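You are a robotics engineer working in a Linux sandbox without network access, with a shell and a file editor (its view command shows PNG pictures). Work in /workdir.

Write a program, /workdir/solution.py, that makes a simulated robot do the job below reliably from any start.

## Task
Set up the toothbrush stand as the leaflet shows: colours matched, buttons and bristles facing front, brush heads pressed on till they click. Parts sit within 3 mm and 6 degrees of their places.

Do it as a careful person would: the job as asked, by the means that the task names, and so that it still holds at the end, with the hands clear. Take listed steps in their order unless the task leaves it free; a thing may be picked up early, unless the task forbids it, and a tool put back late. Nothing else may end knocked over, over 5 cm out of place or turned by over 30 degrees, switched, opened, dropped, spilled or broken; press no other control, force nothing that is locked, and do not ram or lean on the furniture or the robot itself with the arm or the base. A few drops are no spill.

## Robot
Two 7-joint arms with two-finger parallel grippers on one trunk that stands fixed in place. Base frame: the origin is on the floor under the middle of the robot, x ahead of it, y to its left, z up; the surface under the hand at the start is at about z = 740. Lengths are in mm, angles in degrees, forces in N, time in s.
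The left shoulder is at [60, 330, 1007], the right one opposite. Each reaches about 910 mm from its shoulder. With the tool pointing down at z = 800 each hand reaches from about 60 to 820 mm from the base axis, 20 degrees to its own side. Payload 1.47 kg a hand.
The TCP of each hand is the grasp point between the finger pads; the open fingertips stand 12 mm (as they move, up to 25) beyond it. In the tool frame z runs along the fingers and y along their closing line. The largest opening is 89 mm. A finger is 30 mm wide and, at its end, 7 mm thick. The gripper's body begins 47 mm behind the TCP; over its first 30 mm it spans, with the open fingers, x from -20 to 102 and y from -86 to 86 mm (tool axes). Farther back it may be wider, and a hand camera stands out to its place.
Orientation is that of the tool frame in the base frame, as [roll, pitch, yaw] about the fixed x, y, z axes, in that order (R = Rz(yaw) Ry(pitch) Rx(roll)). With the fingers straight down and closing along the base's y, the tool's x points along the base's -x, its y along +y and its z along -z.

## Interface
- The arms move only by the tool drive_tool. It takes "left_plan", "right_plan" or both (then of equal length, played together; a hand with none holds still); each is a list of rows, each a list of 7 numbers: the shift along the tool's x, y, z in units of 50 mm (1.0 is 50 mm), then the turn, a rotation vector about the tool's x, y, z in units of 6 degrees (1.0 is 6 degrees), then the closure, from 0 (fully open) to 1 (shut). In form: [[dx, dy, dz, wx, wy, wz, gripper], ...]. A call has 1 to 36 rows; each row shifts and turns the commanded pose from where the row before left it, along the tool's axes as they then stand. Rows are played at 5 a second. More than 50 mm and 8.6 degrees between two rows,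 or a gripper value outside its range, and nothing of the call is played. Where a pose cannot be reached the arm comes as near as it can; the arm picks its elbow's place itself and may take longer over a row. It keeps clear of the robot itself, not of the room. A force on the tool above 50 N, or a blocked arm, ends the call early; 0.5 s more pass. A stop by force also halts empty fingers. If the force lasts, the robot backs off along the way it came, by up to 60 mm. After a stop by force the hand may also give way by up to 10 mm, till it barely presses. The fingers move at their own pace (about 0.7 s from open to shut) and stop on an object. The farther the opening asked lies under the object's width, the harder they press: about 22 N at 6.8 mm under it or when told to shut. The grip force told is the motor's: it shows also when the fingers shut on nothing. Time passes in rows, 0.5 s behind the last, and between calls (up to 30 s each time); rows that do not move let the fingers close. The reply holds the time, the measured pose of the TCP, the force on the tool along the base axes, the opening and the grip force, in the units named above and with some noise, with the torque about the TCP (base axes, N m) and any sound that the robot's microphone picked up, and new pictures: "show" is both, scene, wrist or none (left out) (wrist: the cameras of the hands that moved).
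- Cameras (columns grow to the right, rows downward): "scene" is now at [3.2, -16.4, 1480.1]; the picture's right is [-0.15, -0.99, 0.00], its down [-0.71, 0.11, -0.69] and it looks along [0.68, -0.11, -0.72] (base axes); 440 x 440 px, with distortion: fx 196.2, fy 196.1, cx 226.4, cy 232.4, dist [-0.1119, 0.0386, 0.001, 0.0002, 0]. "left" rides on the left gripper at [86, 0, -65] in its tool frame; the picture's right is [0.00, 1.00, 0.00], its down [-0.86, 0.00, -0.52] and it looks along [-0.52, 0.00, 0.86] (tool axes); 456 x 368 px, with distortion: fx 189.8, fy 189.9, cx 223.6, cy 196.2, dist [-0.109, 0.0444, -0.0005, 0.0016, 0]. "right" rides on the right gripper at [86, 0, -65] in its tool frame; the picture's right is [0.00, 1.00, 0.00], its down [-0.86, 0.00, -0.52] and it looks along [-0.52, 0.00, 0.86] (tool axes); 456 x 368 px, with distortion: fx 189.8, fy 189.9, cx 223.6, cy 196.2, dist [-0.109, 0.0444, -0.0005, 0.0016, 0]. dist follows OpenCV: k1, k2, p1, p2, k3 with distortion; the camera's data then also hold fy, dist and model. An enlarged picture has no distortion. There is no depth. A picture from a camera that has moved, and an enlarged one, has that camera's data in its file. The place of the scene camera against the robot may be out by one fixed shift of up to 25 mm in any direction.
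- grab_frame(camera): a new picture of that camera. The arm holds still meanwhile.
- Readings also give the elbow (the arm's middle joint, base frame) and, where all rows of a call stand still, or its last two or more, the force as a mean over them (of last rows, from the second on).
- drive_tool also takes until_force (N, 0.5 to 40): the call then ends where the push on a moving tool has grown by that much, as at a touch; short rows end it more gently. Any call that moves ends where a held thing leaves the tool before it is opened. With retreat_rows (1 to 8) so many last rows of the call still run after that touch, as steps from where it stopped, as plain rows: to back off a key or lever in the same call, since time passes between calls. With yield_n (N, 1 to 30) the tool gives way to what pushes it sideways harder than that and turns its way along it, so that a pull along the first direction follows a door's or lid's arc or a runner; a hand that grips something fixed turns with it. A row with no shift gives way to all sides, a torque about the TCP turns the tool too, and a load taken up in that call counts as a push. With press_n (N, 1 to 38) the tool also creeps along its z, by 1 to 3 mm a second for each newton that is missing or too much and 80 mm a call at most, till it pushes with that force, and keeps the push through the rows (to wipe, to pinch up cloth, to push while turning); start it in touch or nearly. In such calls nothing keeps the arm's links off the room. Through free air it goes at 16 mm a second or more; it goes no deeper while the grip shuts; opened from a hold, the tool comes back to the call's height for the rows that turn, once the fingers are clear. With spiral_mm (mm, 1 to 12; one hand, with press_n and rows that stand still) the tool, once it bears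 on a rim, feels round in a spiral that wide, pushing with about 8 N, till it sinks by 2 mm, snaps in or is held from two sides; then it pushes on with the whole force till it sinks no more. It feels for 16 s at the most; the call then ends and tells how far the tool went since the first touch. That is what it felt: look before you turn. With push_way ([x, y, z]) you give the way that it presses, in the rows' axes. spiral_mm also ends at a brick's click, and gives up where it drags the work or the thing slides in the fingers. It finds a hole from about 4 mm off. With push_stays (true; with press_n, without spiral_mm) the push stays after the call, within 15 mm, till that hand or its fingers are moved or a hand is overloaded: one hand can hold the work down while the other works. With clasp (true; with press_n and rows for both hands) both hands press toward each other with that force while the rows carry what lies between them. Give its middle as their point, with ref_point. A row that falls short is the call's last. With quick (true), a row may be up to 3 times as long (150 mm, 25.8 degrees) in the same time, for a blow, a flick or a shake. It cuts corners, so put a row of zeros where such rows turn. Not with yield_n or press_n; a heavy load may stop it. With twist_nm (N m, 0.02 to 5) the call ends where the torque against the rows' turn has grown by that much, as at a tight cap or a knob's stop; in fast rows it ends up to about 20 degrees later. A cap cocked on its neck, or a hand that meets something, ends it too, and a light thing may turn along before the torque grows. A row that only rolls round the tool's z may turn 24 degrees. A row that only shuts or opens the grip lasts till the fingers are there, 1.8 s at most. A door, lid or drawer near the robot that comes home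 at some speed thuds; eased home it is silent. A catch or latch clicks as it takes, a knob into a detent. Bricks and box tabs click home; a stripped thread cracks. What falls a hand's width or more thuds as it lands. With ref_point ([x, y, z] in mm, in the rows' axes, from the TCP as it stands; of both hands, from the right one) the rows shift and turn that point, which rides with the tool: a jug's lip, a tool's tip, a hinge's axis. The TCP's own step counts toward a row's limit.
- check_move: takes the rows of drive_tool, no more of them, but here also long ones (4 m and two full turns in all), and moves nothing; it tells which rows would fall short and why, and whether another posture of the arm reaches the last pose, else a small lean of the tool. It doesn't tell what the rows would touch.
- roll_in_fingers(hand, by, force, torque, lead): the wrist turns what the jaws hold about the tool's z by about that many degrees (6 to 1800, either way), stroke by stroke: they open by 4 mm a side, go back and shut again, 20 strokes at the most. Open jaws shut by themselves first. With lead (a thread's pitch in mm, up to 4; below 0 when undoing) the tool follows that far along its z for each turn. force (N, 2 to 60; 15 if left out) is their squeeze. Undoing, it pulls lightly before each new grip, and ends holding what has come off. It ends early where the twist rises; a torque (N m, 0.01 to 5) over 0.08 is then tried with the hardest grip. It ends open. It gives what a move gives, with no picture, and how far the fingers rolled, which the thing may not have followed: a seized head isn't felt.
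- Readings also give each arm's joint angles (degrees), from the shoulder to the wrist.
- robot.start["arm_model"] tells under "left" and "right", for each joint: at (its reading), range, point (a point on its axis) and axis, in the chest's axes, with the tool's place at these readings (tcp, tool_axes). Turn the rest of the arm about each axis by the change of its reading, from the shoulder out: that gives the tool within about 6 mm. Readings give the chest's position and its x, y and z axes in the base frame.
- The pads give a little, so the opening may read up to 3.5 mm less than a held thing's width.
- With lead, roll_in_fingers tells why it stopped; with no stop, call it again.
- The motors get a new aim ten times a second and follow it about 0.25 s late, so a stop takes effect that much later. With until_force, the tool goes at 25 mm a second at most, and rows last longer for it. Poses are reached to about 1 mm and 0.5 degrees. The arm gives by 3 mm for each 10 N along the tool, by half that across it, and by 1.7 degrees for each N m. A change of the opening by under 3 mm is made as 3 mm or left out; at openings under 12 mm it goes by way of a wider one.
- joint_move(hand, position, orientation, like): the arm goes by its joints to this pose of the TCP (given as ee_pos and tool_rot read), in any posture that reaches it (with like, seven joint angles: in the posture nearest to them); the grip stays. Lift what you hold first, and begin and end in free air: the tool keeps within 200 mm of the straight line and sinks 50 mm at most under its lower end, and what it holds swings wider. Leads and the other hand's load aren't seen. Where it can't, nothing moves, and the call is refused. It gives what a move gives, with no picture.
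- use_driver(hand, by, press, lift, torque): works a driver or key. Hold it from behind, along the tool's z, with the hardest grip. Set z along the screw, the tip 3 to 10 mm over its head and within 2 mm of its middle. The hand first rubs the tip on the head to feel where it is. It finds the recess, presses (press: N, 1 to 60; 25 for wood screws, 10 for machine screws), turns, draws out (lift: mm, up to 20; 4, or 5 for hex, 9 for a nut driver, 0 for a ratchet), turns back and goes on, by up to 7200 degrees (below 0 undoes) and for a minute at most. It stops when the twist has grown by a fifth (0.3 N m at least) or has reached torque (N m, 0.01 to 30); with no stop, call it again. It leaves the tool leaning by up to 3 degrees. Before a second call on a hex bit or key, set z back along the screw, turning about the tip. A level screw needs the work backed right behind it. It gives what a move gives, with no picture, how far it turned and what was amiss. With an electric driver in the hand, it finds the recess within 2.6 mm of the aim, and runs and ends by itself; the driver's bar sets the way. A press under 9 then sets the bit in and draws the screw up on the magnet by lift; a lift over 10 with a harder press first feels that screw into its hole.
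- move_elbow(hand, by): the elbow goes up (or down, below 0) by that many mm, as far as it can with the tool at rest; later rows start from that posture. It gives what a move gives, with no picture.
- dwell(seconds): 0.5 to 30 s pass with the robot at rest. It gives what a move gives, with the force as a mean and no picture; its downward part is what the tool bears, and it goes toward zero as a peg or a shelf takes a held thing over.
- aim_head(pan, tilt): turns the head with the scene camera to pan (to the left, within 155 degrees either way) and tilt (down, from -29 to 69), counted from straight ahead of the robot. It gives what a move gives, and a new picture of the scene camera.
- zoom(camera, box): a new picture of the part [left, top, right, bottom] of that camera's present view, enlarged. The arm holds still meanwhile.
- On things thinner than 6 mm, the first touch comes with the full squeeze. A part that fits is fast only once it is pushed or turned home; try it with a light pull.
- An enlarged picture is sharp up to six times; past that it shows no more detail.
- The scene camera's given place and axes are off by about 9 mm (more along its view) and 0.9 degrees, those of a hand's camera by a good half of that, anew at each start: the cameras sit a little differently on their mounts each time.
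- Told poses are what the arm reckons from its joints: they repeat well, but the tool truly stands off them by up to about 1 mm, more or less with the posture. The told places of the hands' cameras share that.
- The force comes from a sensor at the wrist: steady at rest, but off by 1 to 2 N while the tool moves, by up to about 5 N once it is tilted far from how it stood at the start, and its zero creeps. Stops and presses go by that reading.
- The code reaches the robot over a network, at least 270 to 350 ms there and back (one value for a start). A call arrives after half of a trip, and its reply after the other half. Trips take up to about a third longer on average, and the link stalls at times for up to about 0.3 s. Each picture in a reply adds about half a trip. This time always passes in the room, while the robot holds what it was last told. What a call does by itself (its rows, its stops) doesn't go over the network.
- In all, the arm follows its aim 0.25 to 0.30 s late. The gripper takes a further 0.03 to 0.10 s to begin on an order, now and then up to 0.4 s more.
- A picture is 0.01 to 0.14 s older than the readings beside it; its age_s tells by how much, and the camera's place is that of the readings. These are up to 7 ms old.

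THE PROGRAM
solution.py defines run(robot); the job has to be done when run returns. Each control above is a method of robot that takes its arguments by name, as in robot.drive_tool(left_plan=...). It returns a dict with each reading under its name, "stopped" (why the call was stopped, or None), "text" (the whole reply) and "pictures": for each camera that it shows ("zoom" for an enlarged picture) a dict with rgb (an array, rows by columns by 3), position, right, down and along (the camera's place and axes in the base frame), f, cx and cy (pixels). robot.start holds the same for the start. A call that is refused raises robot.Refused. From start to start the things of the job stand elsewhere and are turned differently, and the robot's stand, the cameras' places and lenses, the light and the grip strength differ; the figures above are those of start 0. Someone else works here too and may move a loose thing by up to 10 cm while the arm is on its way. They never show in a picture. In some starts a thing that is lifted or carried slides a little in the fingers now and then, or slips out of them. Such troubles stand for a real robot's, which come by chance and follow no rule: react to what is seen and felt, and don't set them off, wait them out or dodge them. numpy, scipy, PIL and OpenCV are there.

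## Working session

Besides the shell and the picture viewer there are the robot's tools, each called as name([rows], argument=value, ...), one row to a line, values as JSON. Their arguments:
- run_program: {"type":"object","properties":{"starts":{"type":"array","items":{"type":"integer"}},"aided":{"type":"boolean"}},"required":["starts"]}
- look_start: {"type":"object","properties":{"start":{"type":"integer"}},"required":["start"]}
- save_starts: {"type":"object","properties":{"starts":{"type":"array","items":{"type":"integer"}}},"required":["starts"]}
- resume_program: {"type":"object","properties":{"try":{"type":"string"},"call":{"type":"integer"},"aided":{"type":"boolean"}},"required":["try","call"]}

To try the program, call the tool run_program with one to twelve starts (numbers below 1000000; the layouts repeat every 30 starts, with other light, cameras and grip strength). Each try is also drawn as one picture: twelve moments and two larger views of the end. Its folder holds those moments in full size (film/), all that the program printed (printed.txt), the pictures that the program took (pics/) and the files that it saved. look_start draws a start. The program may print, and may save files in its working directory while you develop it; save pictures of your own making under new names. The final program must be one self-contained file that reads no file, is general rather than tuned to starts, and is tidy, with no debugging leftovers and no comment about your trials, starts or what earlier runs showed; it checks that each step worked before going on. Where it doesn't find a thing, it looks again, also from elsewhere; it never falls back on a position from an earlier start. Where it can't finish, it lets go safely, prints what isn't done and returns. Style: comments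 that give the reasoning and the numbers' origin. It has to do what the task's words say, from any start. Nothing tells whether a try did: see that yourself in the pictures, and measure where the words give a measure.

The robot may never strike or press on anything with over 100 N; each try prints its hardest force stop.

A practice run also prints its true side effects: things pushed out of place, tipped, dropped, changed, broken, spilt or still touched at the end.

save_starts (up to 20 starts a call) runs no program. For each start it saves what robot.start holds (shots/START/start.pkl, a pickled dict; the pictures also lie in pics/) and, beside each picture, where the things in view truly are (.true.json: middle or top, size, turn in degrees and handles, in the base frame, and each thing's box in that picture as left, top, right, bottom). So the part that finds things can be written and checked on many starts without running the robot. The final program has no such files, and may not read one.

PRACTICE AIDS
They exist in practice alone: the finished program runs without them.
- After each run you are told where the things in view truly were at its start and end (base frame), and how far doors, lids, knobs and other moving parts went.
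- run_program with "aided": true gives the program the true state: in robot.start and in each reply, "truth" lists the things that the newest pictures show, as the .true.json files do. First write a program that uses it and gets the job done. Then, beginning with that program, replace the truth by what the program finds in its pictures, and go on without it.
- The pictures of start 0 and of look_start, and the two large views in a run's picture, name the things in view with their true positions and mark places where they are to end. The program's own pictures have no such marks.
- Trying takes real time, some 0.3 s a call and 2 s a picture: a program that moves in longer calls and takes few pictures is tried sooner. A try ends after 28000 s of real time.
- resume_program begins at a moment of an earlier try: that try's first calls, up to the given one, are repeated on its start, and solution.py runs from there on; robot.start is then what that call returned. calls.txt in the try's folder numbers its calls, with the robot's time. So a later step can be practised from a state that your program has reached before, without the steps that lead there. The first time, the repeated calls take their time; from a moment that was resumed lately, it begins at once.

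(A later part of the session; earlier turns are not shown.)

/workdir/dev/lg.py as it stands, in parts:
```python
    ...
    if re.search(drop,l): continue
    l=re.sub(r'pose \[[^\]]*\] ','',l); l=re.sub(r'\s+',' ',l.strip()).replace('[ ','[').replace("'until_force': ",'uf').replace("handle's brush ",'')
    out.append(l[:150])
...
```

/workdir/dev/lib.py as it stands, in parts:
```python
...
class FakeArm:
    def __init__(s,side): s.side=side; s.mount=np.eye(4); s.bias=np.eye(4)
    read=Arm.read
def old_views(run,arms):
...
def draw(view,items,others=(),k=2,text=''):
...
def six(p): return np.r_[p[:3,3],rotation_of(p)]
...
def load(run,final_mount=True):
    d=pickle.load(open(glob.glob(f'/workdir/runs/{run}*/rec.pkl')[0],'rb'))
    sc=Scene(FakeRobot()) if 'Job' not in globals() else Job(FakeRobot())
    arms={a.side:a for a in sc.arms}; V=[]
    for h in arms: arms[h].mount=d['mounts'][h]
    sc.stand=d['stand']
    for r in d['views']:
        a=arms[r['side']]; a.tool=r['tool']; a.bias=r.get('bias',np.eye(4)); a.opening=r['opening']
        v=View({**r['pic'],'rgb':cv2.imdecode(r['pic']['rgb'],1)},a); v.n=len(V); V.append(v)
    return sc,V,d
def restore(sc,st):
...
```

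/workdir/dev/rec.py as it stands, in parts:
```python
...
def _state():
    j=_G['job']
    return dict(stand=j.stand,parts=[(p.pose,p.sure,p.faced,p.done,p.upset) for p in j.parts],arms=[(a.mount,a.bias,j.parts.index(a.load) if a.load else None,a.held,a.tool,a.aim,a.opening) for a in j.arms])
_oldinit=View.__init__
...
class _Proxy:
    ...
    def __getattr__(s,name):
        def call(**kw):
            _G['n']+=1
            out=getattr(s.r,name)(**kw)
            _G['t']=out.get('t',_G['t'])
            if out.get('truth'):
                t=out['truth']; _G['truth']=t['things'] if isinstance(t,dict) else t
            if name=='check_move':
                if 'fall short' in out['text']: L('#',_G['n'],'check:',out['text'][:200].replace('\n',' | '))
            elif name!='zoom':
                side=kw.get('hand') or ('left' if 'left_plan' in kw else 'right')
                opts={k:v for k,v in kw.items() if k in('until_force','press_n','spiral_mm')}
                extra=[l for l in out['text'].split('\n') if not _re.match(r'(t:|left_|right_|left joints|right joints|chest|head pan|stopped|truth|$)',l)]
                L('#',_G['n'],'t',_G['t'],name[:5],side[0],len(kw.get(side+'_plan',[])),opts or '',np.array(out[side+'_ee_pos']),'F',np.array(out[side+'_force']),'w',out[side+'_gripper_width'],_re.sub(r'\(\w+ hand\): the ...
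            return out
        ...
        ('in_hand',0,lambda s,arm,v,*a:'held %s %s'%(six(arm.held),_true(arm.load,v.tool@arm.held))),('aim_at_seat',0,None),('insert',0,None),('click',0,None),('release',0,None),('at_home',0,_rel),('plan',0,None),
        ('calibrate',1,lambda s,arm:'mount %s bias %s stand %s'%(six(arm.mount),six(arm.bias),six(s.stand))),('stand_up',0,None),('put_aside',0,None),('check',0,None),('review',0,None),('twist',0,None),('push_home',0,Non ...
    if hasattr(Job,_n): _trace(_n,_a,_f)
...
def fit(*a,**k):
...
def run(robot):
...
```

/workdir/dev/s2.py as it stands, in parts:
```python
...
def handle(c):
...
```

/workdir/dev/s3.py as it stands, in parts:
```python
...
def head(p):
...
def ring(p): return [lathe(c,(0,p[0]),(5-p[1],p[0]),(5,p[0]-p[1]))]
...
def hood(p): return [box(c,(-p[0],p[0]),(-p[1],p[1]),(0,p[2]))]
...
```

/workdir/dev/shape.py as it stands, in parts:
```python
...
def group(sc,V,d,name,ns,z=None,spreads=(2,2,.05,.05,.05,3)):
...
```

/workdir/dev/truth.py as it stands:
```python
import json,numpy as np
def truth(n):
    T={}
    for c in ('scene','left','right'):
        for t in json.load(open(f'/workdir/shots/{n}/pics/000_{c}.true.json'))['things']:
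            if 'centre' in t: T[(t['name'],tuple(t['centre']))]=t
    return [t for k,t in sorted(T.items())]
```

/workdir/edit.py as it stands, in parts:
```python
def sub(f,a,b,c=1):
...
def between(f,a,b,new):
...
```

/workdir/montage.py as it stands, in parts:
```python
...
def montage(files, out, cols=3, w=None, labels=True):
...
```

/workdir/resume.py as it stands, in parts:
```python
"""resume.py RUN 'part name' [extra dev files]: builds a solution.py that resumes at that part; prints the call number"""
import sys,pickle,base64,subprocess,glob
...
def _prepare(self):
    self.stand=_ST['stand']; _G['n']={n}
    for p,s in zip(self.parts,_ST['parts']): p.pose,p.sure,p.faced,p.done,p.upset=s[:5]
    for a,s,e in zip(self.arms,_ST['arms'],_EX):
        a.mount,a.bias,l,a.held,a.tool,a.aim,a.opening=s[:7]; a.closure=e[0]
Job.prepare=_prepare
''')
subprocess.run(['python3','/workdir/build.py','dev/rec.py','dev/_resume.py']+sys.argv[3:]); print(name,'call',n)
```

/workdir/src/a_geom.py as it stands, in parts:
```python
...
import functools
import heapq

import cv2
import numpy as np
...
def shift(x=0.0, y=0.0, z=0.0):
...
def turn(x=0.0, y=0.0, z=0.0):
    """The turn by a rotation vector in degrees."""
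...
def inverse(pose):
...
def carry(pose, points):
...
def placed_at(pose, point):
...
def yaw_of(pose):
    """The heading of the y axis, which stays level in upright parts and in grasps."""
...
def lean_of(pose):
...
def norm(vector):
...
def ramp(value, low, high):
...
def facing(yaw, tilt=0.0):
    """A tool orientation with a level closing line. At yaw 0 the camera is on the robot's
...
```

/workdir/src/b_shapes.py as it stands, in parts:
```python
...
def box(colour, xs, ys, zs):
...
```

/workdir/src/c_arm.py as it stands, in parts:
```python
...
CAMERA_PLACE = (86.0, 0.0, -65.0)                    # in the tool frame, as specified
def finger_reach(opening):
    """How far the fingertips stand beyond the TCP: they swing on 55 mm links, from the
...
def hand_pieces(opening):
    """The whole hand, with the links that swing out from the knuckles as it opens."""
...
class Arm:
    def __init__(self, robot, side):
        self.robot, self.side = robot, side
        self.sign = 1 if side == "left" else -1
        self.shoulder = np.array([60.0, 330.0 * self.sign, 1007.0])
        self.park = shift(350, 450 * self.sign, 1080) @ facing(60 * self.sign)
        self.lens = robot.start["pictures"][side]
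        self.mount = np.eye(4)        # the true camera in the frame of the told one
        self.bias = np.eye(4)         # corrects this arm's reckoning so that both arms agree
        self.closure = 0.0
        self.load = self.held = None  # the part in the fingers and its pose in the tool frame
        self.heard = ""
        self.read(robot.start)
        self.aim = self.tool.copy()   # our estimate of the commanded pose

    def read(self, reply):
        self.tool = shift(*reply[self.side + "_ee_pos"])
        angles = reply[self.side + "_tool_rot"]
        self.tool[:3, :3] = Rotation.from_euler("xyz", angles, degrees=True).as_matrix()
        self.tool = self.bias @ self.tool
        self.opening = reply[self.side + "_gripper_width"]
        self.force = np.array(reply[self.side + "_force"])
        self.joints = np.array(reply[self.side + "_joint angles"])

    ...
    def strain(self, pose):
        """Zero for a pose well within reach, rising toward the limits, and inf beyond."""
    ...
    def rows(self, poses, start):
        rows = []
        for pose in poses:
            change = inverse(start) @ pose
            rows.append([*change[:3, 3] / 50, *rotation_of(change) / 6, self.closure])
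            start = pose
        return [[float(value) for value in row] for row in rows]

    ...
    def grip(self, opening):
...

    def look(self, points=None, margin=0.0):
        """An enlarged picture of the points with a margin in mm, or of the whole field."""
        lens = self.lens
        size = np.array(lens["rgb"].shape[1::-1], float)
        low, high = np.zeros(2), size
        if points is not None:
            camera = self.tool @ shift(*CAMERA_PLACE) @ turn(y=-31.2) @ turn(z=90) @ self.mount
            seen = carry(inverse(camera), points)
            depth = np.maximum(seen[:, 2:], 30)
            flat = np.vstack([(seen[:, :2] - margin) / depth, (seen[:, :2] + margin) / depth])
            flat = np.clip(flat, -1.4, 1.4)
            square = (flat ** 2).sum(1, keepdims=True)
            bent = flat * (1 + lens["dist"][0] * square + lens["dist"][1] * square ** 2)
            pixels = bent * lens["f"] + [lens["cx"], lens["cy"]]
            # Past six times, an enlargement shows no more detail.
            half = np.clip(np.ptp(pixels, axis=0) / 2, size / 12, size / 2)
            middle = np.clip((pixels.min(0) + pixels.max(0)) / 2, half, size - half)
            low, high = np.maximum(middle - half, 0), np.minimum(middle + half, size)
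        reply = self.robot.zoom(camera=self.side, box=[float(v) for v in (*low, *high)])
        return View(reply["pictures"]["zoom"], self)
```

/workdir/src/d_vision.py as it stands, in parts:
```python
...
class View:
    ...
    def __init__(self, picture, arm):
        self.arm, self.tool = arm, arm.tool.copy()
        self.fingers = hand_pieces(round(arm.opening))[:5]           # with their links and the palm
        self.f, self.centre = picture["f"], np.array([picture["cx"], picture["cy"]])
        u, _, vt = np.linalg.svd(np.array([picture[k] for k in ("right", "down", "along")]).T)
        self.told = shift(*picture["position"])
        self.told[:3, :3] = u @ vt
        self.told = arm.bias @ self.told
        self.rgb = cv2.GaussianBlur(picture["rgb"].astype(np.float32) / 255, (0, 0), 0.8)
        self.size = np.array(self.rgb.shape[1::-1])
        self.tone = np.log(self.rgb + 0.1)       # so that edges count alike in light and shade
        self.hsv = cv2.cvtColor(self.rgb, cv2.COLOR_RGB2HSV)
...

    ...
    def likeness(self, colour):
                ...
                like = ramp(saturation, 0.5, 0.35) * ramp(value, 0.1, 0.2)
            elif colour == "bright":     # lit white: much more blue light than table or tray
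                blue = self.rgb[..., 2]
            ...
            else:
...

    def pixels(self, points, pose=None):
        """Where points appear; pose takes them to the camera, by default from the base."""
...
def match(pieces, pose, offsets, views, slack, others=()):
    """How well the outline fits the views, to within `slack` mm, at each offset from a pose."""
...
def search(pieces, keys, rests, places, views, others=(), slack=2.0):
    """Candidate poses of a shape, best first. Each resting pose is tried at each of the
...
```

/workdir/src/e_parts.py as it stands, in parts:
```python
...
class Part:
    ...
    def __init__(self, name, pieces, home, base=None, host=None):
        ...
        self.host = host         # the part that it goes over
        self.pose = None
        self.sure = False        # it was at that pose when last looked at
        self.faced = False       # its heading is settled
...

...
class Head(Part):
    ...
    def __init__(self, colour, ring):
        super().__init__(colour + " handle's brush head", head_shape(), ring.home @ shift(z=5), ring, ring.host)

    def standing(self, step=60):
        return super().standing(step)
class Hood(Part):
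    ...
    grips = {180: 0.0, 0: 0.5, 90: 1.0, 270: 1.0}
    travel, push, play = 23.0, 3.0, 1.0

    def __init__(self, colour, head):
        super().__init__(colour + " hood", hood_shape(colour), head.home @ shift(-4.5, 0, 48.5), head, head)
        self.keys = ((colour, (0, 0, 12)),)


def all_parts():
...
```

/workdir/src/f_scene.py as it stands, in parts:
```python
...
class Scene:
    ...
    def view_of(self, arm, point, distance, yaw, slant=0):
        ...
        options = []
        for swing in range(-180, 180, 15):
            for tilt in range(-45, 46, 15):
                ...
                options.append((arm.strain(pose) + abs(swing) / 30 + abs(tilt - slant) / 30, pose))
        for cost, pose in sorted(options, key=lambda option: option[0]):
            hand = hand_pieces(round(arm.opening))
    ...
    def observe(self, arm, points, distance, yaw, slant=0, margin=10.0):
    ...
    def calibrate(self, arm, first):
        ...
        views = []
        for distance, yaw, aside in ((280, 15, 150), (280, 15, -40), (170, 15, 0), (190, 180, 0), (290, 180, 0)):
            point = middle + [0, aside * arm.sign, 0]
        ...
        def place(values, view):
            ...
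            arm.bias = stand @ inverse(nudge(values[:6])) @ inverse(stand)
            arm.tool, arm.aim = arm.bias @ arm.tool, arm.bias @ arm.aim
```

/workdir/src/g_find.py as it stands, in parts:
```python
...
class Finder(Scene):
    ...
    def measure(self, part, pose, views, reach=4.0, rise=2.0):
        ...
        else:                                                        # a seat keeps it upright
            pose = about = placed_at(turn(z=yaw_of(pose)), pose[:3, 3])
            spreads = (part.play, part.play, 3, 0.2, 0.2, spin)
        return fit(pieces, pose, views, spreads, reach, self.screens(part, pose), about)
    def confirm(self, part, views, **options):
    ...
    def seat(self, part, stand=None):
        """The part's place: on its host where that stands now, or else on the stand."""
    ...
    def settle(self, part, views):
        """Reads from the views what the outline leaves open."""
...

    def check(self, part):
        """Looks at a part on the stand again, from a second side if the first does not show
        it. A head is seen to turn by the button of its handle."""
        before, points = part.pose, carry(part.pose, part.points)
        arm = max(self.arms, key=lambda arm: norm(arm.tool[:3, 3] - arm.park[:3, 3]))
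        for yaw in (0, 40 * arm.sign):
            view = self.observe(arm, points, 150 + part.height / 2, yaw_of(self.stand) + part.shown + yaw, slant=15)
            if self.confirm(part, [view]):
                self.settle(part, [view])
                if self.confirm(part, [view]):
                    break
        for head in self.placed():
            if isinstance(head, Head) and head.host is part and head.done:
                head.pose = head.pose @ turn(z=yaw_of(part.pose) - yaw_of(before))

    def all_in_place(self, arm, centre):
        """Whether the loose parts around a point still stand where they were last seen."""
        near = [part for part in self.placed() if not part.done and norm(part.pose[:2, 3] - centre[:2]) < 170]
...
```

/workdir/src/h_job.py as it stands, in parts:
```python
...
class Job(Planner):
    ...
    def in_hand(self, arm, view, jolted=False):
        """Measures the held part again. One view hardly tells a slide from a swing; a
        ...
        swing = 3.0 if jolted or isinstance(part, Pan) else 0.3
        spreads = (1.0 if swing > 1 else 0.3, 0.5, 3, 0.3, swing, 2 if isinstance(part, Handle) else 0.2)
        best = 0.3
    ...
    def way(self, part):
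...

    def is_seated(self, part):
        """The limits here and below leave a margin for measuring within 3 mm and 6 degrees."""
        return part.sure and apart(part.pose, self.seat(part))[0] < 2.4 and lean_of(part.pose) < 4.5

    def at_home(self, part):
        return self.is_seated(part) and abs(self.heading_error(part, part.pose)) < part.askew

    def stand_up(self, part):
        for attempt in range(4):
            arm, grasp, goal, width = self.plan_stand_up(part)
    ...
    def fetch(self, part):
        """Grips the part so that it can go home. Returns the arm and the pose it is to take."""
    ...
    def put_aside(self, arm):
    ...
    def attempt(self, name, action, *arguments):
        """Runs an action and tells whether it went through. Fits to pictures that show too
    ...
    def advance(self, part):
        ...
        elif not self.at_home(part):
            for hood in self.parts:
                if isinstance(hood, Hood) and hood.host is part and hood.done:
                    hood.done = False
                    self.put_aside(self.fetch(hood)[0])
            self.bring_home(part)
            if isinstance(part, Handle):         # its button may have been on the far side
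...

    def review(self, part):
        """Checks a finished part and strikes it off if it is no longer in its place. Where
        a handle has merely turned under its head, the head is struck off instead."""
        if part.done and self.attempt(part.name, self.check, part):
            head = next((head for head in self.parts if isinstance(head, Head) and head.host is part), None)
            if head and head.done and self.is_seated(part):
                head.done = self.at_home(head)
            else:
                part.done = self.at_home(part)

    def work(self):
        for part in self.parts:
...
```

```bash
cd /workdir; python3 - <<'E'
from edit import *
sub('src/d_vision.py',"""        self.fingers = hand_pieces(round(arm.opening))[:5]           # with their links and the palm
""","""        # The fingers with their links and the palm; set wider, they leave a held part's sides in view.
        self.fingers = hand_pieces(round(arm.opening) + 3 * bool(arm.load))[:5]
""")
sub('src/h_job.py',"spreads = (1.0 if swing > 1 else 0.3, 0.5, 3,","spreads = (1.0 if swing > 1 else 0.3, 1.0, 3,")
sub('src/e_parts.py',"head.home @ shift(-4.5, 0, 48.5)","head.home @ shift(-4.4, 0, 50.4)")
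sub('src/e_parts.py',"travel, push, play = 23.0, 3.0, 1.0","travel, push, play, askew = 21.5, 3.0, 0.8, 5.5")
sub('src/g_find.py',"""            pose = about = placed_at(turn(z=yaw_of(pose)), pose[:3, 3])
""","""            pose = about = shift(*self.seat(part)[:2, 3], pose[2, 3]) @ turn(z=yaw_of(pose))
""")
between('src/g_find.py','    def check(self','    def all_in_place','''    def check(self, part):
        """Looks at a part on the stand again, from a second side if the first does not show
        it. A head is seen to turn by the button of its handle."""
        before = part.pose
        points = carry(before, part.pieces[1].points if isinstance(part, Pan) else part.points)
        arm = max(self.arms, key=lambda arm: norm(arm.tool[:3, 3] - arm.park[:3, 3]))
        for yaw in (0, 40 * arm.sign):
            view = self.observe(arm, points, 150 + part.height / 2, yaw_of(self.stand) + part.shown + yaw, slant=15)
            if self.confirm(part, [view]):
                break
        if part.sure and isinstance(part, Handle):
            self.settle(part, [view])
            self.confirm(part, [view])
            if part.head.done:
                part.head.pose = part.head.pose @ turn(z=yaw_of(part.pose) - yaw_of(before))

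''')
sub('src/e_parts.py',"""ring.home @ shift(z=5), ring, ring.host)
""","""ring.home @ shift(z=5), ring, ring.host)
        self.host.head = self
""")
sub('src/e_parts.py',"""        self.keys = ((colour, (0, 0, 12)),)
""","""        self.keys = ((colour, (0, 0, 12)),)
        head.hood = self
""")
sub('src/e_parts.py',"""        self.pose = None
""","""        self.head = None         # the brush head on it
        self.hood = None         # the hood on it
        self.pose = None
""")
sub('src/h_job.py',"""            for hood in self.parts:
                if isinstance(hood, Hood) and hood.host is part and hood.done:
                    hood.done = False
                    self.put_aside(self.fetch(hood)[0])
""","""            if part.hood and part.hood.done:
                part.hood.done = False
                self.put_aside(self.fetch(part.hood)[0])
""")
between('src/h_job.py','    def review','    def work','''    def review(self, part):
        """Checks a finished part and strikes it off if it is no longer in its place. Where
        a handle has merely turned under its head, the head is struck off instead."""
        if part.done and not (part.hood and part.hood.done) and self.attempt(part.name, self.check, part):
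            if part.head and part.head.done and self.is_seated(part):
                part.head.done = self.at_home(part.head)
            else:
                part.done = self.at_home(part)

''')
between('src/h_job.py','    def is_seated','    def at_home','''    def is_seated(self, part):
        """A part that is short of its seat stands off along its way there by 5 mm or more,
        unless it is the pan."""
        if not part.sure or lean_of(part.pose) > 4.5:
            return False
        off = self.seat(part)[:3, 3] - part.pose[:3, 3]
        return off @ self.way(part) < (2.4 if isinstance(part, Pan) else 3.5) and norm(np.cross(off, self.way(part))) < 3

''')
between('src/f_scene.py','        for swing in range(-180, 180, 15):','        for cost, pose in sorted(options','''        for swing, tilt, extra in itertools.product(range(-180, 180, 15), range(-45, 46, 15), (0, 60, 120)):
            pose = shift(*point) @ facing(yaw + swing, tilt) @ turn(y=-18) @ shift(z=-distance - extra)
            pose = pose @ turn(y=18) @ shift(*-np.array(CAMERA_PLACE))
            options.append((arm.strain(pose) + abs(swing) / 30 + abs(tilt - slant) / 30 + extra / 60, pose))
''')
sub('src/a_geom.py',"import heapq\n","import heapq\nimport itertools\n")
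sub('dev/lib.py',"s.side=side; s.mount","s.side=side; s.load=None; s.mount")
sub('dev/lib.py',"a.opening=r['opening']","a.opening=r['opening']; a.load=r['state']['arms'][int(r['side']=='left')][2] is not None")
E
cat > dev/t6.py <<'E'
import sys
from lib import *
sc,V,d=load(sys.argv[1])
for n in map(int,sys.argv[2].split(',')):
    v=V[n]; restore(sc,d['views'][n]['state']); a=v.arm
    b=six(a.held); sc.in_hand(a,v); print(n,a.load.name,b,six(a.held))
E
cd dev; python3 t6.py 017 26,27,28,33,34; python3 lg.py 017 'install green handle' 60 | cut -c1-140 | sed -n 1,45p
```

```text
26 green hood [  0.02   0.03  33.2   -0.34 179.9   -0.16] [ -0.1   -1.53  32.37  -0.32 179.87  -0.12]
27 green hood [ -0.16   0.02  32.42  -0.32 179.85  -0.1 ] [ -0.26  -1.    32.6   -0.3  179.83  -0.08]
28 green hood [ -0.77   0.01  32.91  -0.3  178.86  -0.05] [ -0.73  -1.06  32.93  -0.29 178.87  -0.05]
33 pink hood [ -0.17   0.    32.8  179.99  -0.01   0.01] [  -0.24   -1.25   31.98 -179.97    0.05   -0.04]
34 pink hood [ -0.28   0.01  31.99 179.97   0.01   0.06] [  -0.37   -0.65   32.24 -179.97    0.04   -0.07]
> install green handle
< at_home False off seat [-0.42 0.35 0.62 -0.06 0. -5.09] | off home [-0.42 0.35 0.62 -0.06 0. -5.09]
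view 1 call 297
view 2 call 300
fit [0.1 -0. -0.45 0.04 0.05 0.62] 0.76
< confirm True yaw -4.6 mine-true [0.5 1.19 0.18] dyaw 0.4 tilt 0
# 302 t 535.8 drive l 19 {uf4} [426.6 43.9 878.5] F [0. 0.3 -0.3] w 40.3
> twist left green handle
view 3 call 307
fit [0.04 -0.03 -0.4 0.04 0.03 0.14] 0.77
< confirm True yaw 0.2 mine-true [0.79 1.2 -0.23] dyaw 0.2 tilt 0
> check green handle
view 4 call 310
fit [0.02 0.24 0.29 -0.1 0.01 -0.71] 0.89
< confirm True yaw -0.6 mine-true [0.78 1.64 0.07] dyaw -0.6 tilt 0
fit [-0.01 0.11 0.06 -0.06 -0. 0.27] 0.91
< confirm True yaw -0.3 mine-true [0.76 1.69 0.13] dyaw -0.3 tilt 0
< at_home True off seat [0.01 0.74 0.13 -0.06 0. -0.17] | off home [0.01 0.74 0.13 -0.06 0. -0.17]
> install green head
< at_home False off seat [17.83 281.49 -153.46 0.08 0.01 -0.23] | off home [18.67 282.16 -153.62 0.02 0.01 -0.4 ]
view 5 call 314
view 6 call 317
fit [0.12 0.51 -0.12 -0. -0. 0.89] 0.97
< confirm True yaw 0.4 mine-true [1.76 0.48 0.16] dyaw 0.4 tilt 0
# 319 t 560.4 drive l 10 {uf4} [444.4 326.2 816.4] F [0.1 0.2 -0.4] w 24.8
view 7 call 323
fit [-0.03 1.08 0.15 -0.16 0.02 0.01] 0.80
< in_hand None held [1.98 -1.09 72.34 179.85 -0.13 0.03] mine-true [1.1 1.02 -0.25] dyaw 0.1 tilt 0
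fit [-0.37 -0.02 0. 0.06 0.01 -0. ] 0.87
# 327 t 576.7 drive l 24 {uf3.0} [425.3 42.8 983. ] F [0. 0.2 -0.3] w 10.9 stopped in row 12
# 328 t 578.2 drive l 16 {uf3.0} [424.8 43.1 983.1] F [0.2 0.1 0. ] w 10.9 stopped in row 4
> click left green head
# 329 t 583.6 drive l 35 {uf14} [425.3 42.4 973.1] F [-0.1 0.3 -1.4] w 10.9 stopped in row 23 heard: snap
> twist left green head
view 8 call 333
fit [0.12 -0.23 -3.17 -0.06 0.01 -0.55] 0.95
< confirm True yaw -0.4 mine-true [1.86 1.16 0.79] dyaw -0.4 tilt 0
< at_home True off seat [0.8 -0.47 0.75 -0.06 0. -0.39] | off home [0.46 0.24 0.89 -0.06 0.01 -0.26]
< install None cpu 4.0
> review pink handle
> check pink handle
view 9 call 336
fit [0.04 0.3 1.1 -0.05 0. -2.77] 0.94
< confirm True yaw -7.0 mine-true [-0.47 0.96 0.94] dyaw -1.0 tilt 0
fit [0.01 0.11 0.07 -0. -0. 0.18] 0.94
```

```bash
cd /workdir/dev; cat > t6.py <<'E'
import sys
from lib import *
sc,V,d=load(sys.argv[1]); ims=[]
for n in map(int,sys.argv[2].split(',')):
    v=V[n]; restore(sc,d['views'][n]['state']); a=v.arm
    b=six(a.held); sc.in_hand(a,v); print(n,a.load.name,b,six(a.held))
    items=[(a.load.pieces,v.tool@a.held)]
    im=draw(v,items,[],k=3); c=v.pixels(carry(v.tool@a.held,a.load.points))*3
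    x0,y0=np.maximum(c.min(0)-90,0).astype(int); x1,y1=(c.max(0)+90).astype(int)
    cv2.imwrite(f'/tmp/v{n}.png',im[y0:y1,x0:x1]); ims.append(f'/tmp/v{n}.png')
import subprocess; subprocess.run(['python3','/workdir/montage.py','/workdir/tmp/t.png',str(len(ims)),'400']+ims)
E
python3 t6.py 017 26,27,34
```

```text
26 green hood [  0.02   0.03  33.2   -0.34 179.9   -0.16] [ -0.1   -1.53  32.37  -0.32 179.87  -0.12]
27 green hood [ -0.16   0.02  32.42  -0.32 179.85  -0.1 ] [ -0.26  -1.    32.6   -0.3  179.83  -0.08]
34 pink hood [ -0.28   0.01  31.99 179.97   0.01   0.06] [  -0.37   -0.65   32.24 -179.97    0.04   -0.07]
```

View /workdir/tmp/t.png

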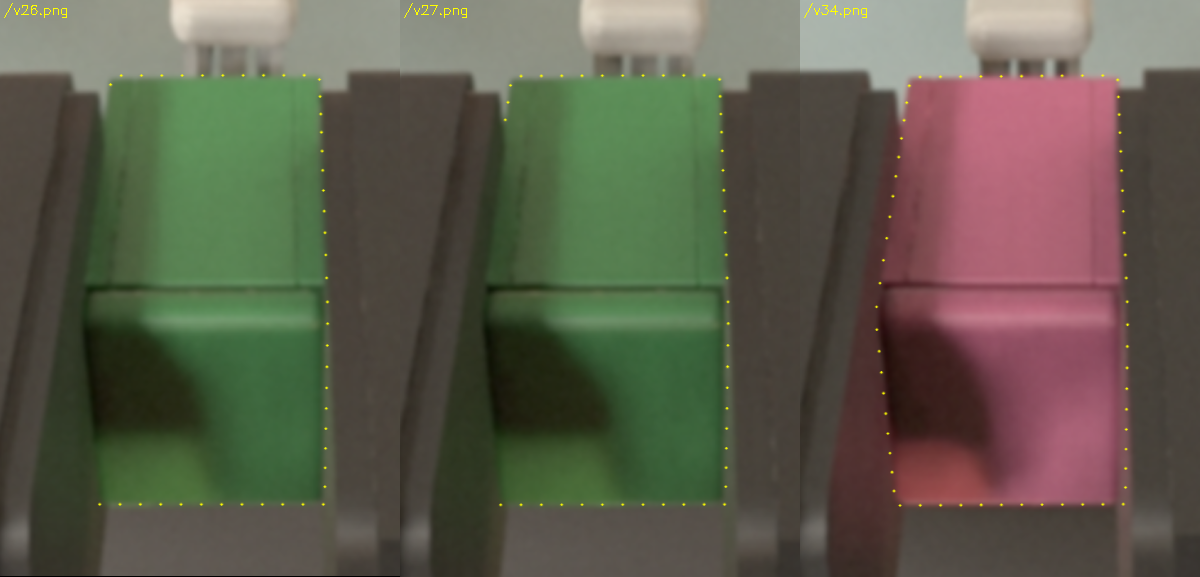

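```bash
cd /workdir; python3 - <<'E'
from edit import *
sub('src/d_vision.py',"""        # The fingers with their links and the palm; set wider, they leave a held part's sides in view.
        self.fingers = hand_pieces(round(arm.opening) + 3 * bool(arm.load))[:5]
""","""        self.fingers = hand_pieces(round(arm.opening))[:5]           # with their links and the palm
""")
sub('src/d_vision.py',"""            elif colour == "bright": ""","""            elif colour == "dark":
                like = ramp(value, 0.45, 0.3)
            elif colour == "bright": """)
sub('src/h_job.py',"spreads = (1.0 if swing > 1 else 0.3, 1.0, 3,","spreads = (1.0 if swing > 1 else 0.3, 0.2, 3,")
sub('src/c_arm.py',"""        self.closure = 0.0
""","""        self.centring = np.eye(4)     # from the told TCP to the fingers' middle, as the camera has it
        self.closure = 0.0
""")
sub('src/c_arm.py',"self.tool = self.bias @ self.tool","self.tool = self.bias @ self.tool @ self.centring")
sub('src/c_arm.py',"change = inverse(start) @ pose\n","change = self.centring @ inverse(start) @ pose @ inverse(self.centring)\n")
sub('src/c_arm.py',"""    def look(self""","""    def centre(self):
        \"\"\"Calibration leaves the camera up to 1.5 mm off, more than a hood has room for, so the
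        tool frame is moved to where the camera sees the middle between the pads.\"\"\"
        self.grip(16)
        half, tip = self.opening / 2, finger_reach(self.opening)
        view = self.look(carry(self.tool, [(15, 0, tip), (-15, 0, tip - 15)]), half + 3)
        view.fingers = []
        pads = [box("dark", (-14, 14), (side * half, side * 60), (-30, tip - 1)) for side in (-1, 1)]
        pose, found = fit(pads, self.tool, [view], (2, 2, 2, 0.01, 0.01, 0.01), 3, about=self.tool)
        step = shift(y=(inverse(self.tool) @ pose)[1, 3])
        self.centring, self.tool, self.aim = self.centring @ step, self.tool @ step, self.aim @ step

    def look(self""")
sub('src/f_scene.py',"""((280, 15, 150), (280, 15, -40), (170, 15, 0), (190, 180, 0), (290, 180, 0))""","""((290, 180, 0), (190, 180, 0), (280, 15, 150), (280, 15, -40), (170, 15, 0))""")
sub('src/f_scene.py',"""            arm.tool, arm.aim = arm.bias @ arm.tool, arm.bias @ arm.aim
""","""            arm.tool, arm.aim = arm.bias @ arm.tool, arm.bias @ arm.aim
        arm.centre()
        arm.closure = 0.0
""")
sub('dev/rec.py',"a.tool,a.aim,a.opening) for a in j.arms]","a.tool,a.aim,a.opening,a.centring) for a in j.arms]")
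sub('dev/rec.py',"lambda s,arm:'mount %s bias %s stand %s'%(six(arm.mount),six(arm.bias),six(s.stand))","lambda s,arm:'mount %s bias %s stand %s centring %.2f'%(six(arm.mount),six(arm.bias),six(s.stand),arm.centring[1,3])")
sub('resume.py',"a.closure=e[0]","a.closure=e[0]; a.centring=s[7]")
sub('dev/lib.py',"s.bias=np.eye(4)\n","s.bias=np.eye(4); s.centring=np.eye(4)\n")
sub('dev/rec.py',"""            _G['n']+=1
""","""            _G['n']+=1
            if _G['n']>_G.get('calls',1100): raise RuntimeError('too many calls')
""")
E
cat > dev/sm.py <<'E'
"""sm.py RUN...: one-line summaries"""
import sys,glob,re
for run in sys.argv[1:]:
  for f in sorted(glob.glob(f'/workdir/runs/{run}*/log.txt')):
    L=open(f).read().split('\n'); out=[]; cur=None
    for l in L:
        m=re.match(r'> (install|review) (.*)',l)
        if m and m.group(1)=='install':
            n=m.group(2).replace("handle's brush ",'').replace('name ','').split(); cur=[n[0][0]+n[-1][:4] if len(n)>1 and n[0] in('green','pink','blue') else n[-1][:4]]; out.append(cur)
        if cur is None: continue
        for k,t in (('< push_home False','x'),('> twist','t'),('> survey','S'),('> stand_up','U'),('> close_look','c'),('> put_aside','A'),('left the tool w','!'),('> recover','R'),('heard: snap','*'),('thud','#'),('> pick','p'),('> straighten','~')):
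            if k in l: cur.append(t)
    cal=[re.search(r'centring (\S+)',l).group(1) for l in L if 'centring' in l]
    print(f.split('/')[-2],cal,L[-2][:40],' '.join(c[0]+':'+''.join(c[1:]) for c in out))
E
python3 build.py dev/rec.py
```

```text
(no output)
```

run_program(starts=[0,1,2,4], aided=true)

```text
start 0: the program ran to its end; ended at 1886 s after 1100 calls; force stops 0; side effects: ts hood0 is still touched; picture: runs/018_start0/film.png
truly, at the start (base frame, mm): toothbrush handle middle [674.0, 262.0, 821.0], turned -114.0 degrees; name ring middle [475.0, 178.0, 754.0], turned -89.0 degrees; bristle hood middle [509.0, 267.0, 756.0], turned 112.0 degrees; toothbrush handle middle [675.0, 182.0, 821.0], turned -74.0 degrees; name ring middle [473.0, 338.0, 754.0], turned -89.0 degrees; bristle hood middle [565.0, 157.0, 756.0], turned 101.0 degrees; toothbrush handle middle [673.0, 342.0, 821.0], turned -59.0 degrees; name ring middle [474.0, 258.0, 754.0], turned -89.0 degrees; bristle hood middle [535.0, 339.0, 756.0], turned -89.0 degrees; drip pan middle [484.0, -325.0, 751.0], turned -90.0 degrees; mint paste tube middle [637.0, -288.0, 806.0], turned -144.0 degrees; sand timer middle [575.0, -256.0, 787.0], turned -84.0 degrees; rinsing beaker middle [635.0, -395.0, 782.0], turned -90.0 degrees; click-on brush head middle [601.0, 341.0, 780.0], turned -89.0 degrees; click-on brush head middle [602.0, 261.0, 780.0], turned -89.0 degrees; click-on brush head middle [603.0, 181.0, 780.0], turned -89.0 degrees
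truly, at the end (base frame, mm): toothbrush handle middle [576.0, 37.0, 840.0], turned -91.0 degrees; name ring middle [576.0, 37.0, 896.0], turned -105.0 degrees; bristle hood middle [571.0, 40.0, 989.0], turned 91.0 degrees; toothbrush handle middle [576.0, -35.0, 840.0], turned -90.0 degrees; name ring middle [576.0, -35.0, 896.0], turned -116.0 degrees; bristle hood middle [572.0, -35.0, 960.0], turned 91.0 degrees; toothbrush handle middle [576.0, -107.0, 840.0], turned -90.0 degrees; name ring middle [576.0, -107.0, 896.0], turned -134.0 degrees; bristle hood middle [572.0, -107.0, 961.0], turned -88.0 degrees; drip pan middle [565.0, -36.0, 753.0], turned -90.0 degrees; mint paste tube middle [640.0, 52.0, 826.0], turned -90.0 degrees; sand timer middle [640.0, -8.0, 806.0], turned 151.0 degrees; rinsing beaker middle [640.0, -88.0, 819.0], turned -60.0 degrees; click-on brush head middle [574.0, 37.0, 934.0], turned -90.0 degrees; click-on brush head middle [574.0, -35.0, 934.0], turned -90.0 degrees; click-on brush head middle [574.0, -107.0, 934.0], turned -90.0 degrees
drip pan: it is no longer where it was
sand timer: stopped in row 13 (right hand): the held thing left the tool; the commanded pose is now the measured one
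sand timer: it is no longer where it was
green name ring: it does not go in
green hood: it has been moved
green hood: it does not go in
pink hood: it has been moved
pink hood: it does not go in
blue hood: it does not go in
blue hood: it does not go in
Traceback (most recent call last):
  File "solution.py", line 1789, in run
    try: _oldrun(robot)
         ~~~~~~~^^^^^^^
  File "solution.py", line 1677, in run
    job.work()
    ~~~~~~~~^^
  File "solution.py", line 1657, in work
    self.install(needed)
    ~~~~~~~~~~~~^^^^^^^^
  File "solution.py", line 1779, in _install
    _STATES.append((part.name,_G['n'],_state(),[(a.closure,{k:v for k,v in a.lens.items() if k!='rgb'}) for a in self.arms])); return _oldinstall(self,part)
                                                                                                                                      ~~~~~~~~~~~^^^^^^^^^^^
  File "solution.py", line 1744, in new
    try: out=old(self,*a,**k)
             ~~~^^^^^^^^^^^^^
  File "solution.py", line 1638, in install
    if not self.attempt(part.name, self.advance, part):
           ~~~~~~~~~~~~^^^^^^^^^^^^^^^^^^^^^^^^^^^^^^^
  File "solution.py", line 1608, in attempt
    action(*arguments)
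    ~~~~~~^^^^^^^^^^^^
  File "solution.py", line 1627, in advance
    self.bring_home(part)
    ~~~~~~~~~~~~~~~^^^^^^
  File "solution.py", line 1582, in bring_home
    self.insert(arm, part, goal)
    ~~~~~~~~~~~^^^^^^^^^^^^^^^^^
  File "solution.py", line 1744, in new
    try: out=old(self,*a,**k)
             ~~~^^^^^^^^^^^^^
  File "solution.py", line 1464, in insert
    self.follow(arm, [shift(*-(part.travel + gap) * self.way(part)) @ tool], step=5, trust=0.5)
    ~~~~~~~~~~~^^^^^^^^^^^^^^^^^^^^^^^^^^^^^^^^^^^^^^^^^^^^^^^^^^^^^^^^^^^^^^^^^^^^^^^^^^^^^^^^
  File "solution.py", line 1003, in follow
    stopped = arm.move(*route, **options)
  File "solution.py", line 342, in move
    stopped = self.drive(self.rows(poses[first + 1:first + 37], poses[first]), **options)
  File "solution.py", line 319, in drive
    reply = self.robot.drive_tool(**{self.side + "_plan": rows}, **options)
  File "solution.py", line 1710, in call
    if _G['n']>_G.get('calls',1100): raise RuntimeError('too many calls')
                                     ^^^^^^^^^^^^^^^^^^^^^^^^^^^^^^^^^^^^
RuntimeError: too many calls

start 1: the program ran to its end; ended at 720 s after 401 calls; force stops 0; side effects: none; picture: runs/018_start1/film.png
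truly, at the start (base frame, mm): toothbrush handle middle [565.0, 262.0, 821.0], turned -110.0 degrees; name ring middle [372.0, 166.0, 754.0], turned -85.0 degrees; bristle hood middle [438.0, 278.0, 756.0], turned -146.0 degrees; toothbrush handle middle [572.0, 183.0, 821.0], turned -70.0 degrees; name ring middle [359.0, 326.0, 754.0], turned -85.0 degrees; bristle hood middle [460.0, 172.0, 756.0], turned 51.0 degrees; toothbrush handle middle [559.0, 342.0, 821.0], turned -55.0 degrees; name ring middle [366.0, 246.0, 754.0], turned -85.0 degrees; bristle hood middle [421.0, 331.0, 756.0], turned -85.0 degrees; drip pan middle [357.0, -338.0, 751.0], turned -83.0 degrees; mint paste tube middle [464.0, -236.0, 806.0], turned 63.0 degrees; sand timer middle [465.0, -329.0, 787.0], turned -169.0 degrees; rinsing beaker middle [515.0, -391.0, 782.0], turned -83.0 degrees; click-on brush head middle [487.0, 336.0, 780.0], turned -85.0 degrees; click-on brush head middle [493.0, 256.0, 780.0], turned -85.0 degrees; click-on brush head middle [500.0, 177.0, 780.0], turned -85.0 degrees
truly, at the end (base frame, mm): toothbrush handle middle [479.0, 38.0, 840.0], turned -90.0 degrees; name ring middle [372.0, 166.0, 754.0], turned -85.0 degrees; bristle hood middle [438.0, 278.0, 756.0], turned -146.0 degrees; toothbrush handle middle [477.0, -34.0, 840.0], turned -93.0 degrees; name ring middle [359.0, 326.0, 754.0], turned -85.0 degrees; bristle hood middle [460.0, 172.0, 756.0], turned 51.0 degrees; toothbrush handle middle [477.0, -107.0, 840.0], turned -91.0 degrees; name ring middle [366.0, 246.0, 754.0], turned -85.0 degrees; bristle hood middle [421.0, 331.0, 756.0], turned -85.0 degrees; drip pan middle [467.0, -34.0, 753.0], turned -90.0 degrees; mint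 paste tube middle [542.0, 52.0, 826.0], turned -90.0 degrees; sand timer middle [542.0, -9.0, 806.0], turned -140.0 degrees; rinsing beaker middle [540.0, -89.0, 819.0], turned -39.0 degrees; click-on brush head middle [487.0, 336.0, 780.0], turned -85.0 degrees; click-on brush head middle [493.0, 256.0, 780.0], turned -85.0 degrees; click-on brush head middle [500.0, 177.0, 780.0], turned -85.0 degrees
drip pan: the fingers closed on something else
drip pan: the arm fell short
drip pan: the arm fell short
drip pan: out of reach
drip pan: out of reach
drip pan: the fingers met something
drip pan: out of reach
drip pan: out of reach
beaker: it has been moved
blue handle: it did not stay
blue handle: it is no longer where it was
Traceback (most recent call last):
  File "solution.py", line 1789, in run
    try: _oldrun(robot)
         ~~~~~~~^^^^^^^
  File "solution.py", line 1677, in run
    job.work()
    ~~~~~~~~^^
  File "solution.py", line 1657, in work
    self.install(needed)
    ~~~~~~~~~~~~^^^^^^^^
  File "solution.py", line 1779, in _install
    _STATES.append((part.name,_G['n'],_state(),[(a.closure,{k:v for k,v in a.lens.items() if k!='rgb'}) for a in self.arms])); return _oldinstall(self,part)
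                                                                                                                                      ~~~~~~~~~~~^^^^^^^^^^^
  File "solution.py", line 1744, in new
    try: out=old(self,*a,**k)
             ~~~^^^^^^^^^^^^^
  File "solution.py", line 1638, in install
    if not self.attempt(part.name, self.advance, part):
           ~~~~~~~~~~~~^^^^^^^^^^^^^^^^^^^^^^^^^^^^^^^
  File "solution.py", line 1608, in attempt
    action(*arguments)
    ~~~~~~^^^^^^^^^^^^
  File "solution.py", line 1617, in advance
    self.find(part)
    ~~~~~~~~~^^^^^^
  File "solution.py", line 1744, in new
    try: out=old(self,*a,**k)
             ~~~^^^^^^^^^^^^^
  File "solution.py", line 1248, in find
    self.survey(*area, again) if area else self.survey_near(last, again)
                                           ~~~~~~~~~~~~~~~~^^^^^^^^^^^^^
  File "solution.py", line 1238, in survey_near
    self.survey(*np.clip(carry(inverse(self.stand), point)[:2], (-90, -480), (20, 480)), again)
    ~~~~~~~~~~~^^^^^^^^^^^^^^^^^^^^^^^^^^^^^^^^^^^^^^^^^^^^^^^^^^^^^^^^^^^^^^^^^^^^^^^^^^^^^^^^
  File "solution.py", line 1784, in _survey
    if _G['surveys']>_G.get('max',8): raise RuntimeError('too many surveys')
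                                      ^^^^^^^^^^^^^^^^^^^^^^^^^^^^^^^^^^^^^^
RuntimeError: too many surveys

start 2: the program ran to its end; ended at 1378 s after 865 calls; force stops 0; side effects: none; picture: runs/018_start2/film.png
truly, at the start (base frame, mm): toothbrush handle middle [576.0, 258.0, 821.0], turned -116.0 degrees; name ring middle [375.0, 181.0, 754.0], turned -91.0 degrees; bristle hood middle [471.0, 224.0, 756.0], turned 76.0 degrees; toothbrush handle middle [575.0, 178.0, 821.0], turned -76.0 degrees; name ring middle [377.0, 341.0, 754.0], turned -91.0 degrees; bristle hood middle [465.0, 167.0, 756.0], turned -13.0 degrees; toothbrush handle middle [577.0, 338.0, 821.0], turned -61.0 degrees; name ring middle [376.0, 261.0, 754.0], turned -91.0 degrees; bristle hood middle [439.0, 340.0, 756.0], turned -91.0 degrees; drip pan middle [373.0, -317.0, 751.0], turned -93.0 degrees; mint paste tube middle [477.0, -242.0, 806.0], turned -131.0 degrees; sand timer middle [449.0, -355.0, 787.0], turned 63.0 degrees; rinsing beaker middle [520.0, -395.0, 782.0], turned -93.0 degrees; click-on brush head middle [505.0, 339.0, 780.0], turned -91.0 degrees; click-on brush head middle [504.0, 259.0, 780.0], turned -91.0 degrees; click-on brush head middle [503.0, 179.0, 780.0], turned -91.0 degrees
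truly, at the end (base frame, mm): toothbrush handle middle [476.0, 37.0, 840.0], turned -91.0 degrees; name ring middle [476.0, 37.0, 896.0], turned -106.0 degrees; bristle hood middle [468.0, 230.0, 756.0], turned 76.0 degrees; toothbrush handle middle [476.0, -34.0, 840.0], turned -90.0 degrees; name ring middle [475.0, -35.0, 896.0], turned -134.0 degrees; bristle hood middle [472.0, -34.0, 960.0], turned -90.0 degrees; toothbrush handle middle [477.0, -107.0, 840.0], turned -89.0 degrees; name ring middle [477.0, -107.0, 896.0], turned -120.0 degrees; bristle hood middle [473.0, -106.0, 961.0], turned -91.0 degrees; drip pan middle [466.0, -36.0, 753.0], turned -90.0 degrees; mint paste tube middle [540.0, 52.0, 826.0], turned -90.0 degrees; sand timer middle [540.0, -9.0, 806.0], turned 92.0 degrees; rinsing beaker middle [540.0, -89.0, 819.0], turned -63.0 degrees; click-on brush head middle [409.0, -31.0, 746.0], turned -108.0 degrees; click-on brush head middle [474.0, -34.0, 934.0], turned -89.0 degrees; click-on brush head middle [475.0, -107.0, 934.0], turned -90.0 degrees
om
blue handle's brush head: it lies where no grip has room
blue handle's brush head: it lies where no grip has room
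blue handle's brush head: it lies where no grip has room
blue handle's brush head: it lies where no grip has room
blue handle's brush head: it lies where no grip has room
blue handle's brush head: it lies where no grip has room
blue handle's brush head: it lies where no grip has room
blue handle's brush head: it lies where no grip has room
blue handle's brush head: it lies where no grip has room
blue handle's brush head: it lies where no grip has room
blue handle's brush head: it lies where no grip has room
blue handle's brush head: it lies where no grip has room
blue handle's brush head: it lies where no grip has room
blue handle's brush head: it lies where no grip has room
blue handle's brush head: it lies where no grip has room
blue handle's brush head: it lies where no grip has room
blue handle's brush head: it lies where no grip has room
blue handle's brush head: it lies where no grip has room
blue handle's brush head: it lies where no grip has room
blue handle's brush head: it lies where no grip has room
blue handle's brush head: it lies where no grip has room
blue handle's brush head: it lies where no grip has room
blue handle's brush head: it lies where no grip has room
blue handle's brush head: it lies where no grip has room
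blue handle's brush head: it lies where no grip has room
blue handle's brush head: it lies where no grip has room
blue handle's brush head: it lies where no grip has room
blue handle's brush head: it lies where no grip has room
blue handle's brush head: it lies where no grip has room
blue handle's brush head: it lies where no grip has room
blue handle's brush head: it lies where no grip has room
blue handle's brush head: it lies where no grip has room
blue handle's brush head: it lies where no grip has room
blue handle's brush head: it lies where no grip has room
blue handle's brush head: it lies where no grip has room
blue handle's brush head: it lies where no grip has room
blue handle's brush head: it lies where no grip has room
blue handle's brush head: it lies where no grip has room
blue handle's brush head: it lies where no grip has room
blue handle's brush head: it lies where no grip has room
blue handle's brush head: it lies where no grip has room
blue handle's brush head: it lies where no grip has room
blue handle's brush head: it lies where no grip has room
Not done: blue handle's brush head, blue hood

start 4: the program ran to its end; ended at 384 s after 213 calls; force stops 0; side effects: none; picture: runs/018_start4/film.png
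truly, at the start (base frame, mm): toothbrush handle middle [515.0, 255.0, 821.0], turned -115.0 degrees; name ring middle [315.0, 175.0, 754.0], turned -90.0 degrees; bristle hood middle [476.0, 282.0, 756.0], turned -2.0 degrees; toothbrush handle middle [515.0, 175.0, 821.0], turned -75.0 degrees; name ring middle [315.0, 335.0, 754.0], turned -90.0 degrees; bristle hood middle [396.0, 144.0, 756.0], turned -55.0 degrees; toothbrush handle middle [515.0, 335.0, 821.0], turned -60.0 degrees; name ring middle [315.0, 255.0, 754.0], turned -90.0 degrees; bristle hood middle [377.0, 335.0, 756.0], turned -90.0 degrees; drip pan middle [334.0, -325.0, 751.0], turned -90.0 degrees; mint paste tube middle [485.0, -245.0, 806.0], turned -90.0 degrees; sand timer middle [425.0, -297.0, 787.0], turned 152.0 degrees; rinsing beaker middle [485.0, -395.0, 782.0], turned -90.0 degrees; click-on brush head middle [443.0, 335.0, 780.0], turned -90.0 degrees; click-on brush head middle [443.0, 255.0, 780.0], turned -90.0 degrees; click-on brush head middle [443.0, 175.0, 780.0], turned -90.0 degrees
truly, at the end (base frame, mm): toothbrush handle middle [515.0, 255.0, 821.0], turned -115.0 degrees; name ring middle [315.0, 175.0, 754.0], turned -90.0 degrees; bristle hood middle [476.0, 282.0, 756.0], turned -2.0 degrees; toothbrush handle middle [515.0, 175.0, 821.0], turned -75.0 degrees; name ring middle [315.0, 335.0, 754.0], turned -90.0 degrees; bristle hood middle [396.0, 144.0, 756.0], turned -55.0 degrees; toothbrush handle middle [497.0, 310.0, 822.0], turned -59.0 degrees; name ring middle [315.0, 255.0, 754.0], turned -90.0 degrees; bristle hood middle [377.0, 335.0, 756.0], turned -90.0 degrees; drip pan middle [334.0, -325.0, 751.0], turned -90.0 degrees; mint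 paste tube middle [490.0, 51.0, 826.0], turned -90.0 degrees; sand timer middle [490.0, -9.0, 806.0], turned -178.0 degrees; rinsing beaker middle [491.0, -89.0, 819.0], turned -45.0 degrees; click-on brush head middle [443.0, 335.0, 780.0], turned -90.0 degrees; click-on brush head middle [443.0, 255.0, 780.0], turned -90.0 degrees; click-on brush head middle [443.0, 175.0, 780.0], turned -90.0 degrees
drip pan: no grip suits both its place and its seat
drip pan: no grip suits both its place and its seat
drip pan: no grip suits both its place and its seat
drip pan: no grip suits both its place and its seat
drip pan: no grip suits both its place and its seat
drip pan: no grip suits both its place and its seat
drip pan: no grip suits both its place and its seat
drip pan: no grip suits both its place and its seat
green handle: stopped in row 5 (left hand): the held thing left the tool; the commanded pose is now the measured one
Traceback (most recent call last):
  File "solution.py", line 1789, in run
    try: _oldrun(robot)
         ~~~~~~~^^^^^^^
  File "solution.py", line 1677, in run
    job.work()
    ~~~~~~~~^^
  File "solution.py", line 1657, in work
    self.install(needed)
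    ~~~~~~~~~~~~^^^^^^^^
  File "solution.py", line 1779, in _install
    _STATES.append((part.name,_G['n'],_state(),[(a.closure,{k:v for k,v in a.lens.items() if k!='rgb'}) for a in self.arms])); return _oldinstall(self,part)
                                                                                                                                      ~~~~~~~~~~~^^^^^^^^^^^
  File "solution.py", line 1744, in new
    try: out=old(self,*a,**k)
             ~~~^^^^^^^^^^^^^
  File "solution.py", line 1638, in install
    if not self.attempt(part.name, self.advance, part):
           ~~~~~~~~~~~~^^^^^^^^^^^^^^^^^^^^^^^^^^^^^^^
  File "solution.py", line 1608, in attempt
    action(*arguments)
    ~~~~~~^^^^^^^^^^^^
  File "solution.py", line 1617, in advance
    self.find(part)
    ~~~~~~~~~^^^^^^
  File "solution.py", line 1744, in new
    try: out=old(self,*a,**k)
             ~~~^^^^^^^^^^^^^
  File "solution.py", line 1248, in find
    self.survey(*area, again) if area else self.survey_near(last, again)
    ~~~~~~~~~~~^^^^^^^^^^^^^^
  File "solution.py", line 1784, in _survey
    if _G['surveys']>_G.get('max',8): raise RuntimeError('too many surveys')
                                      ^^^^^^^^^^^^^^^^^^^^^^^^^^^^^^^^^^^^^^
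RuntimeError: too many surveys
```

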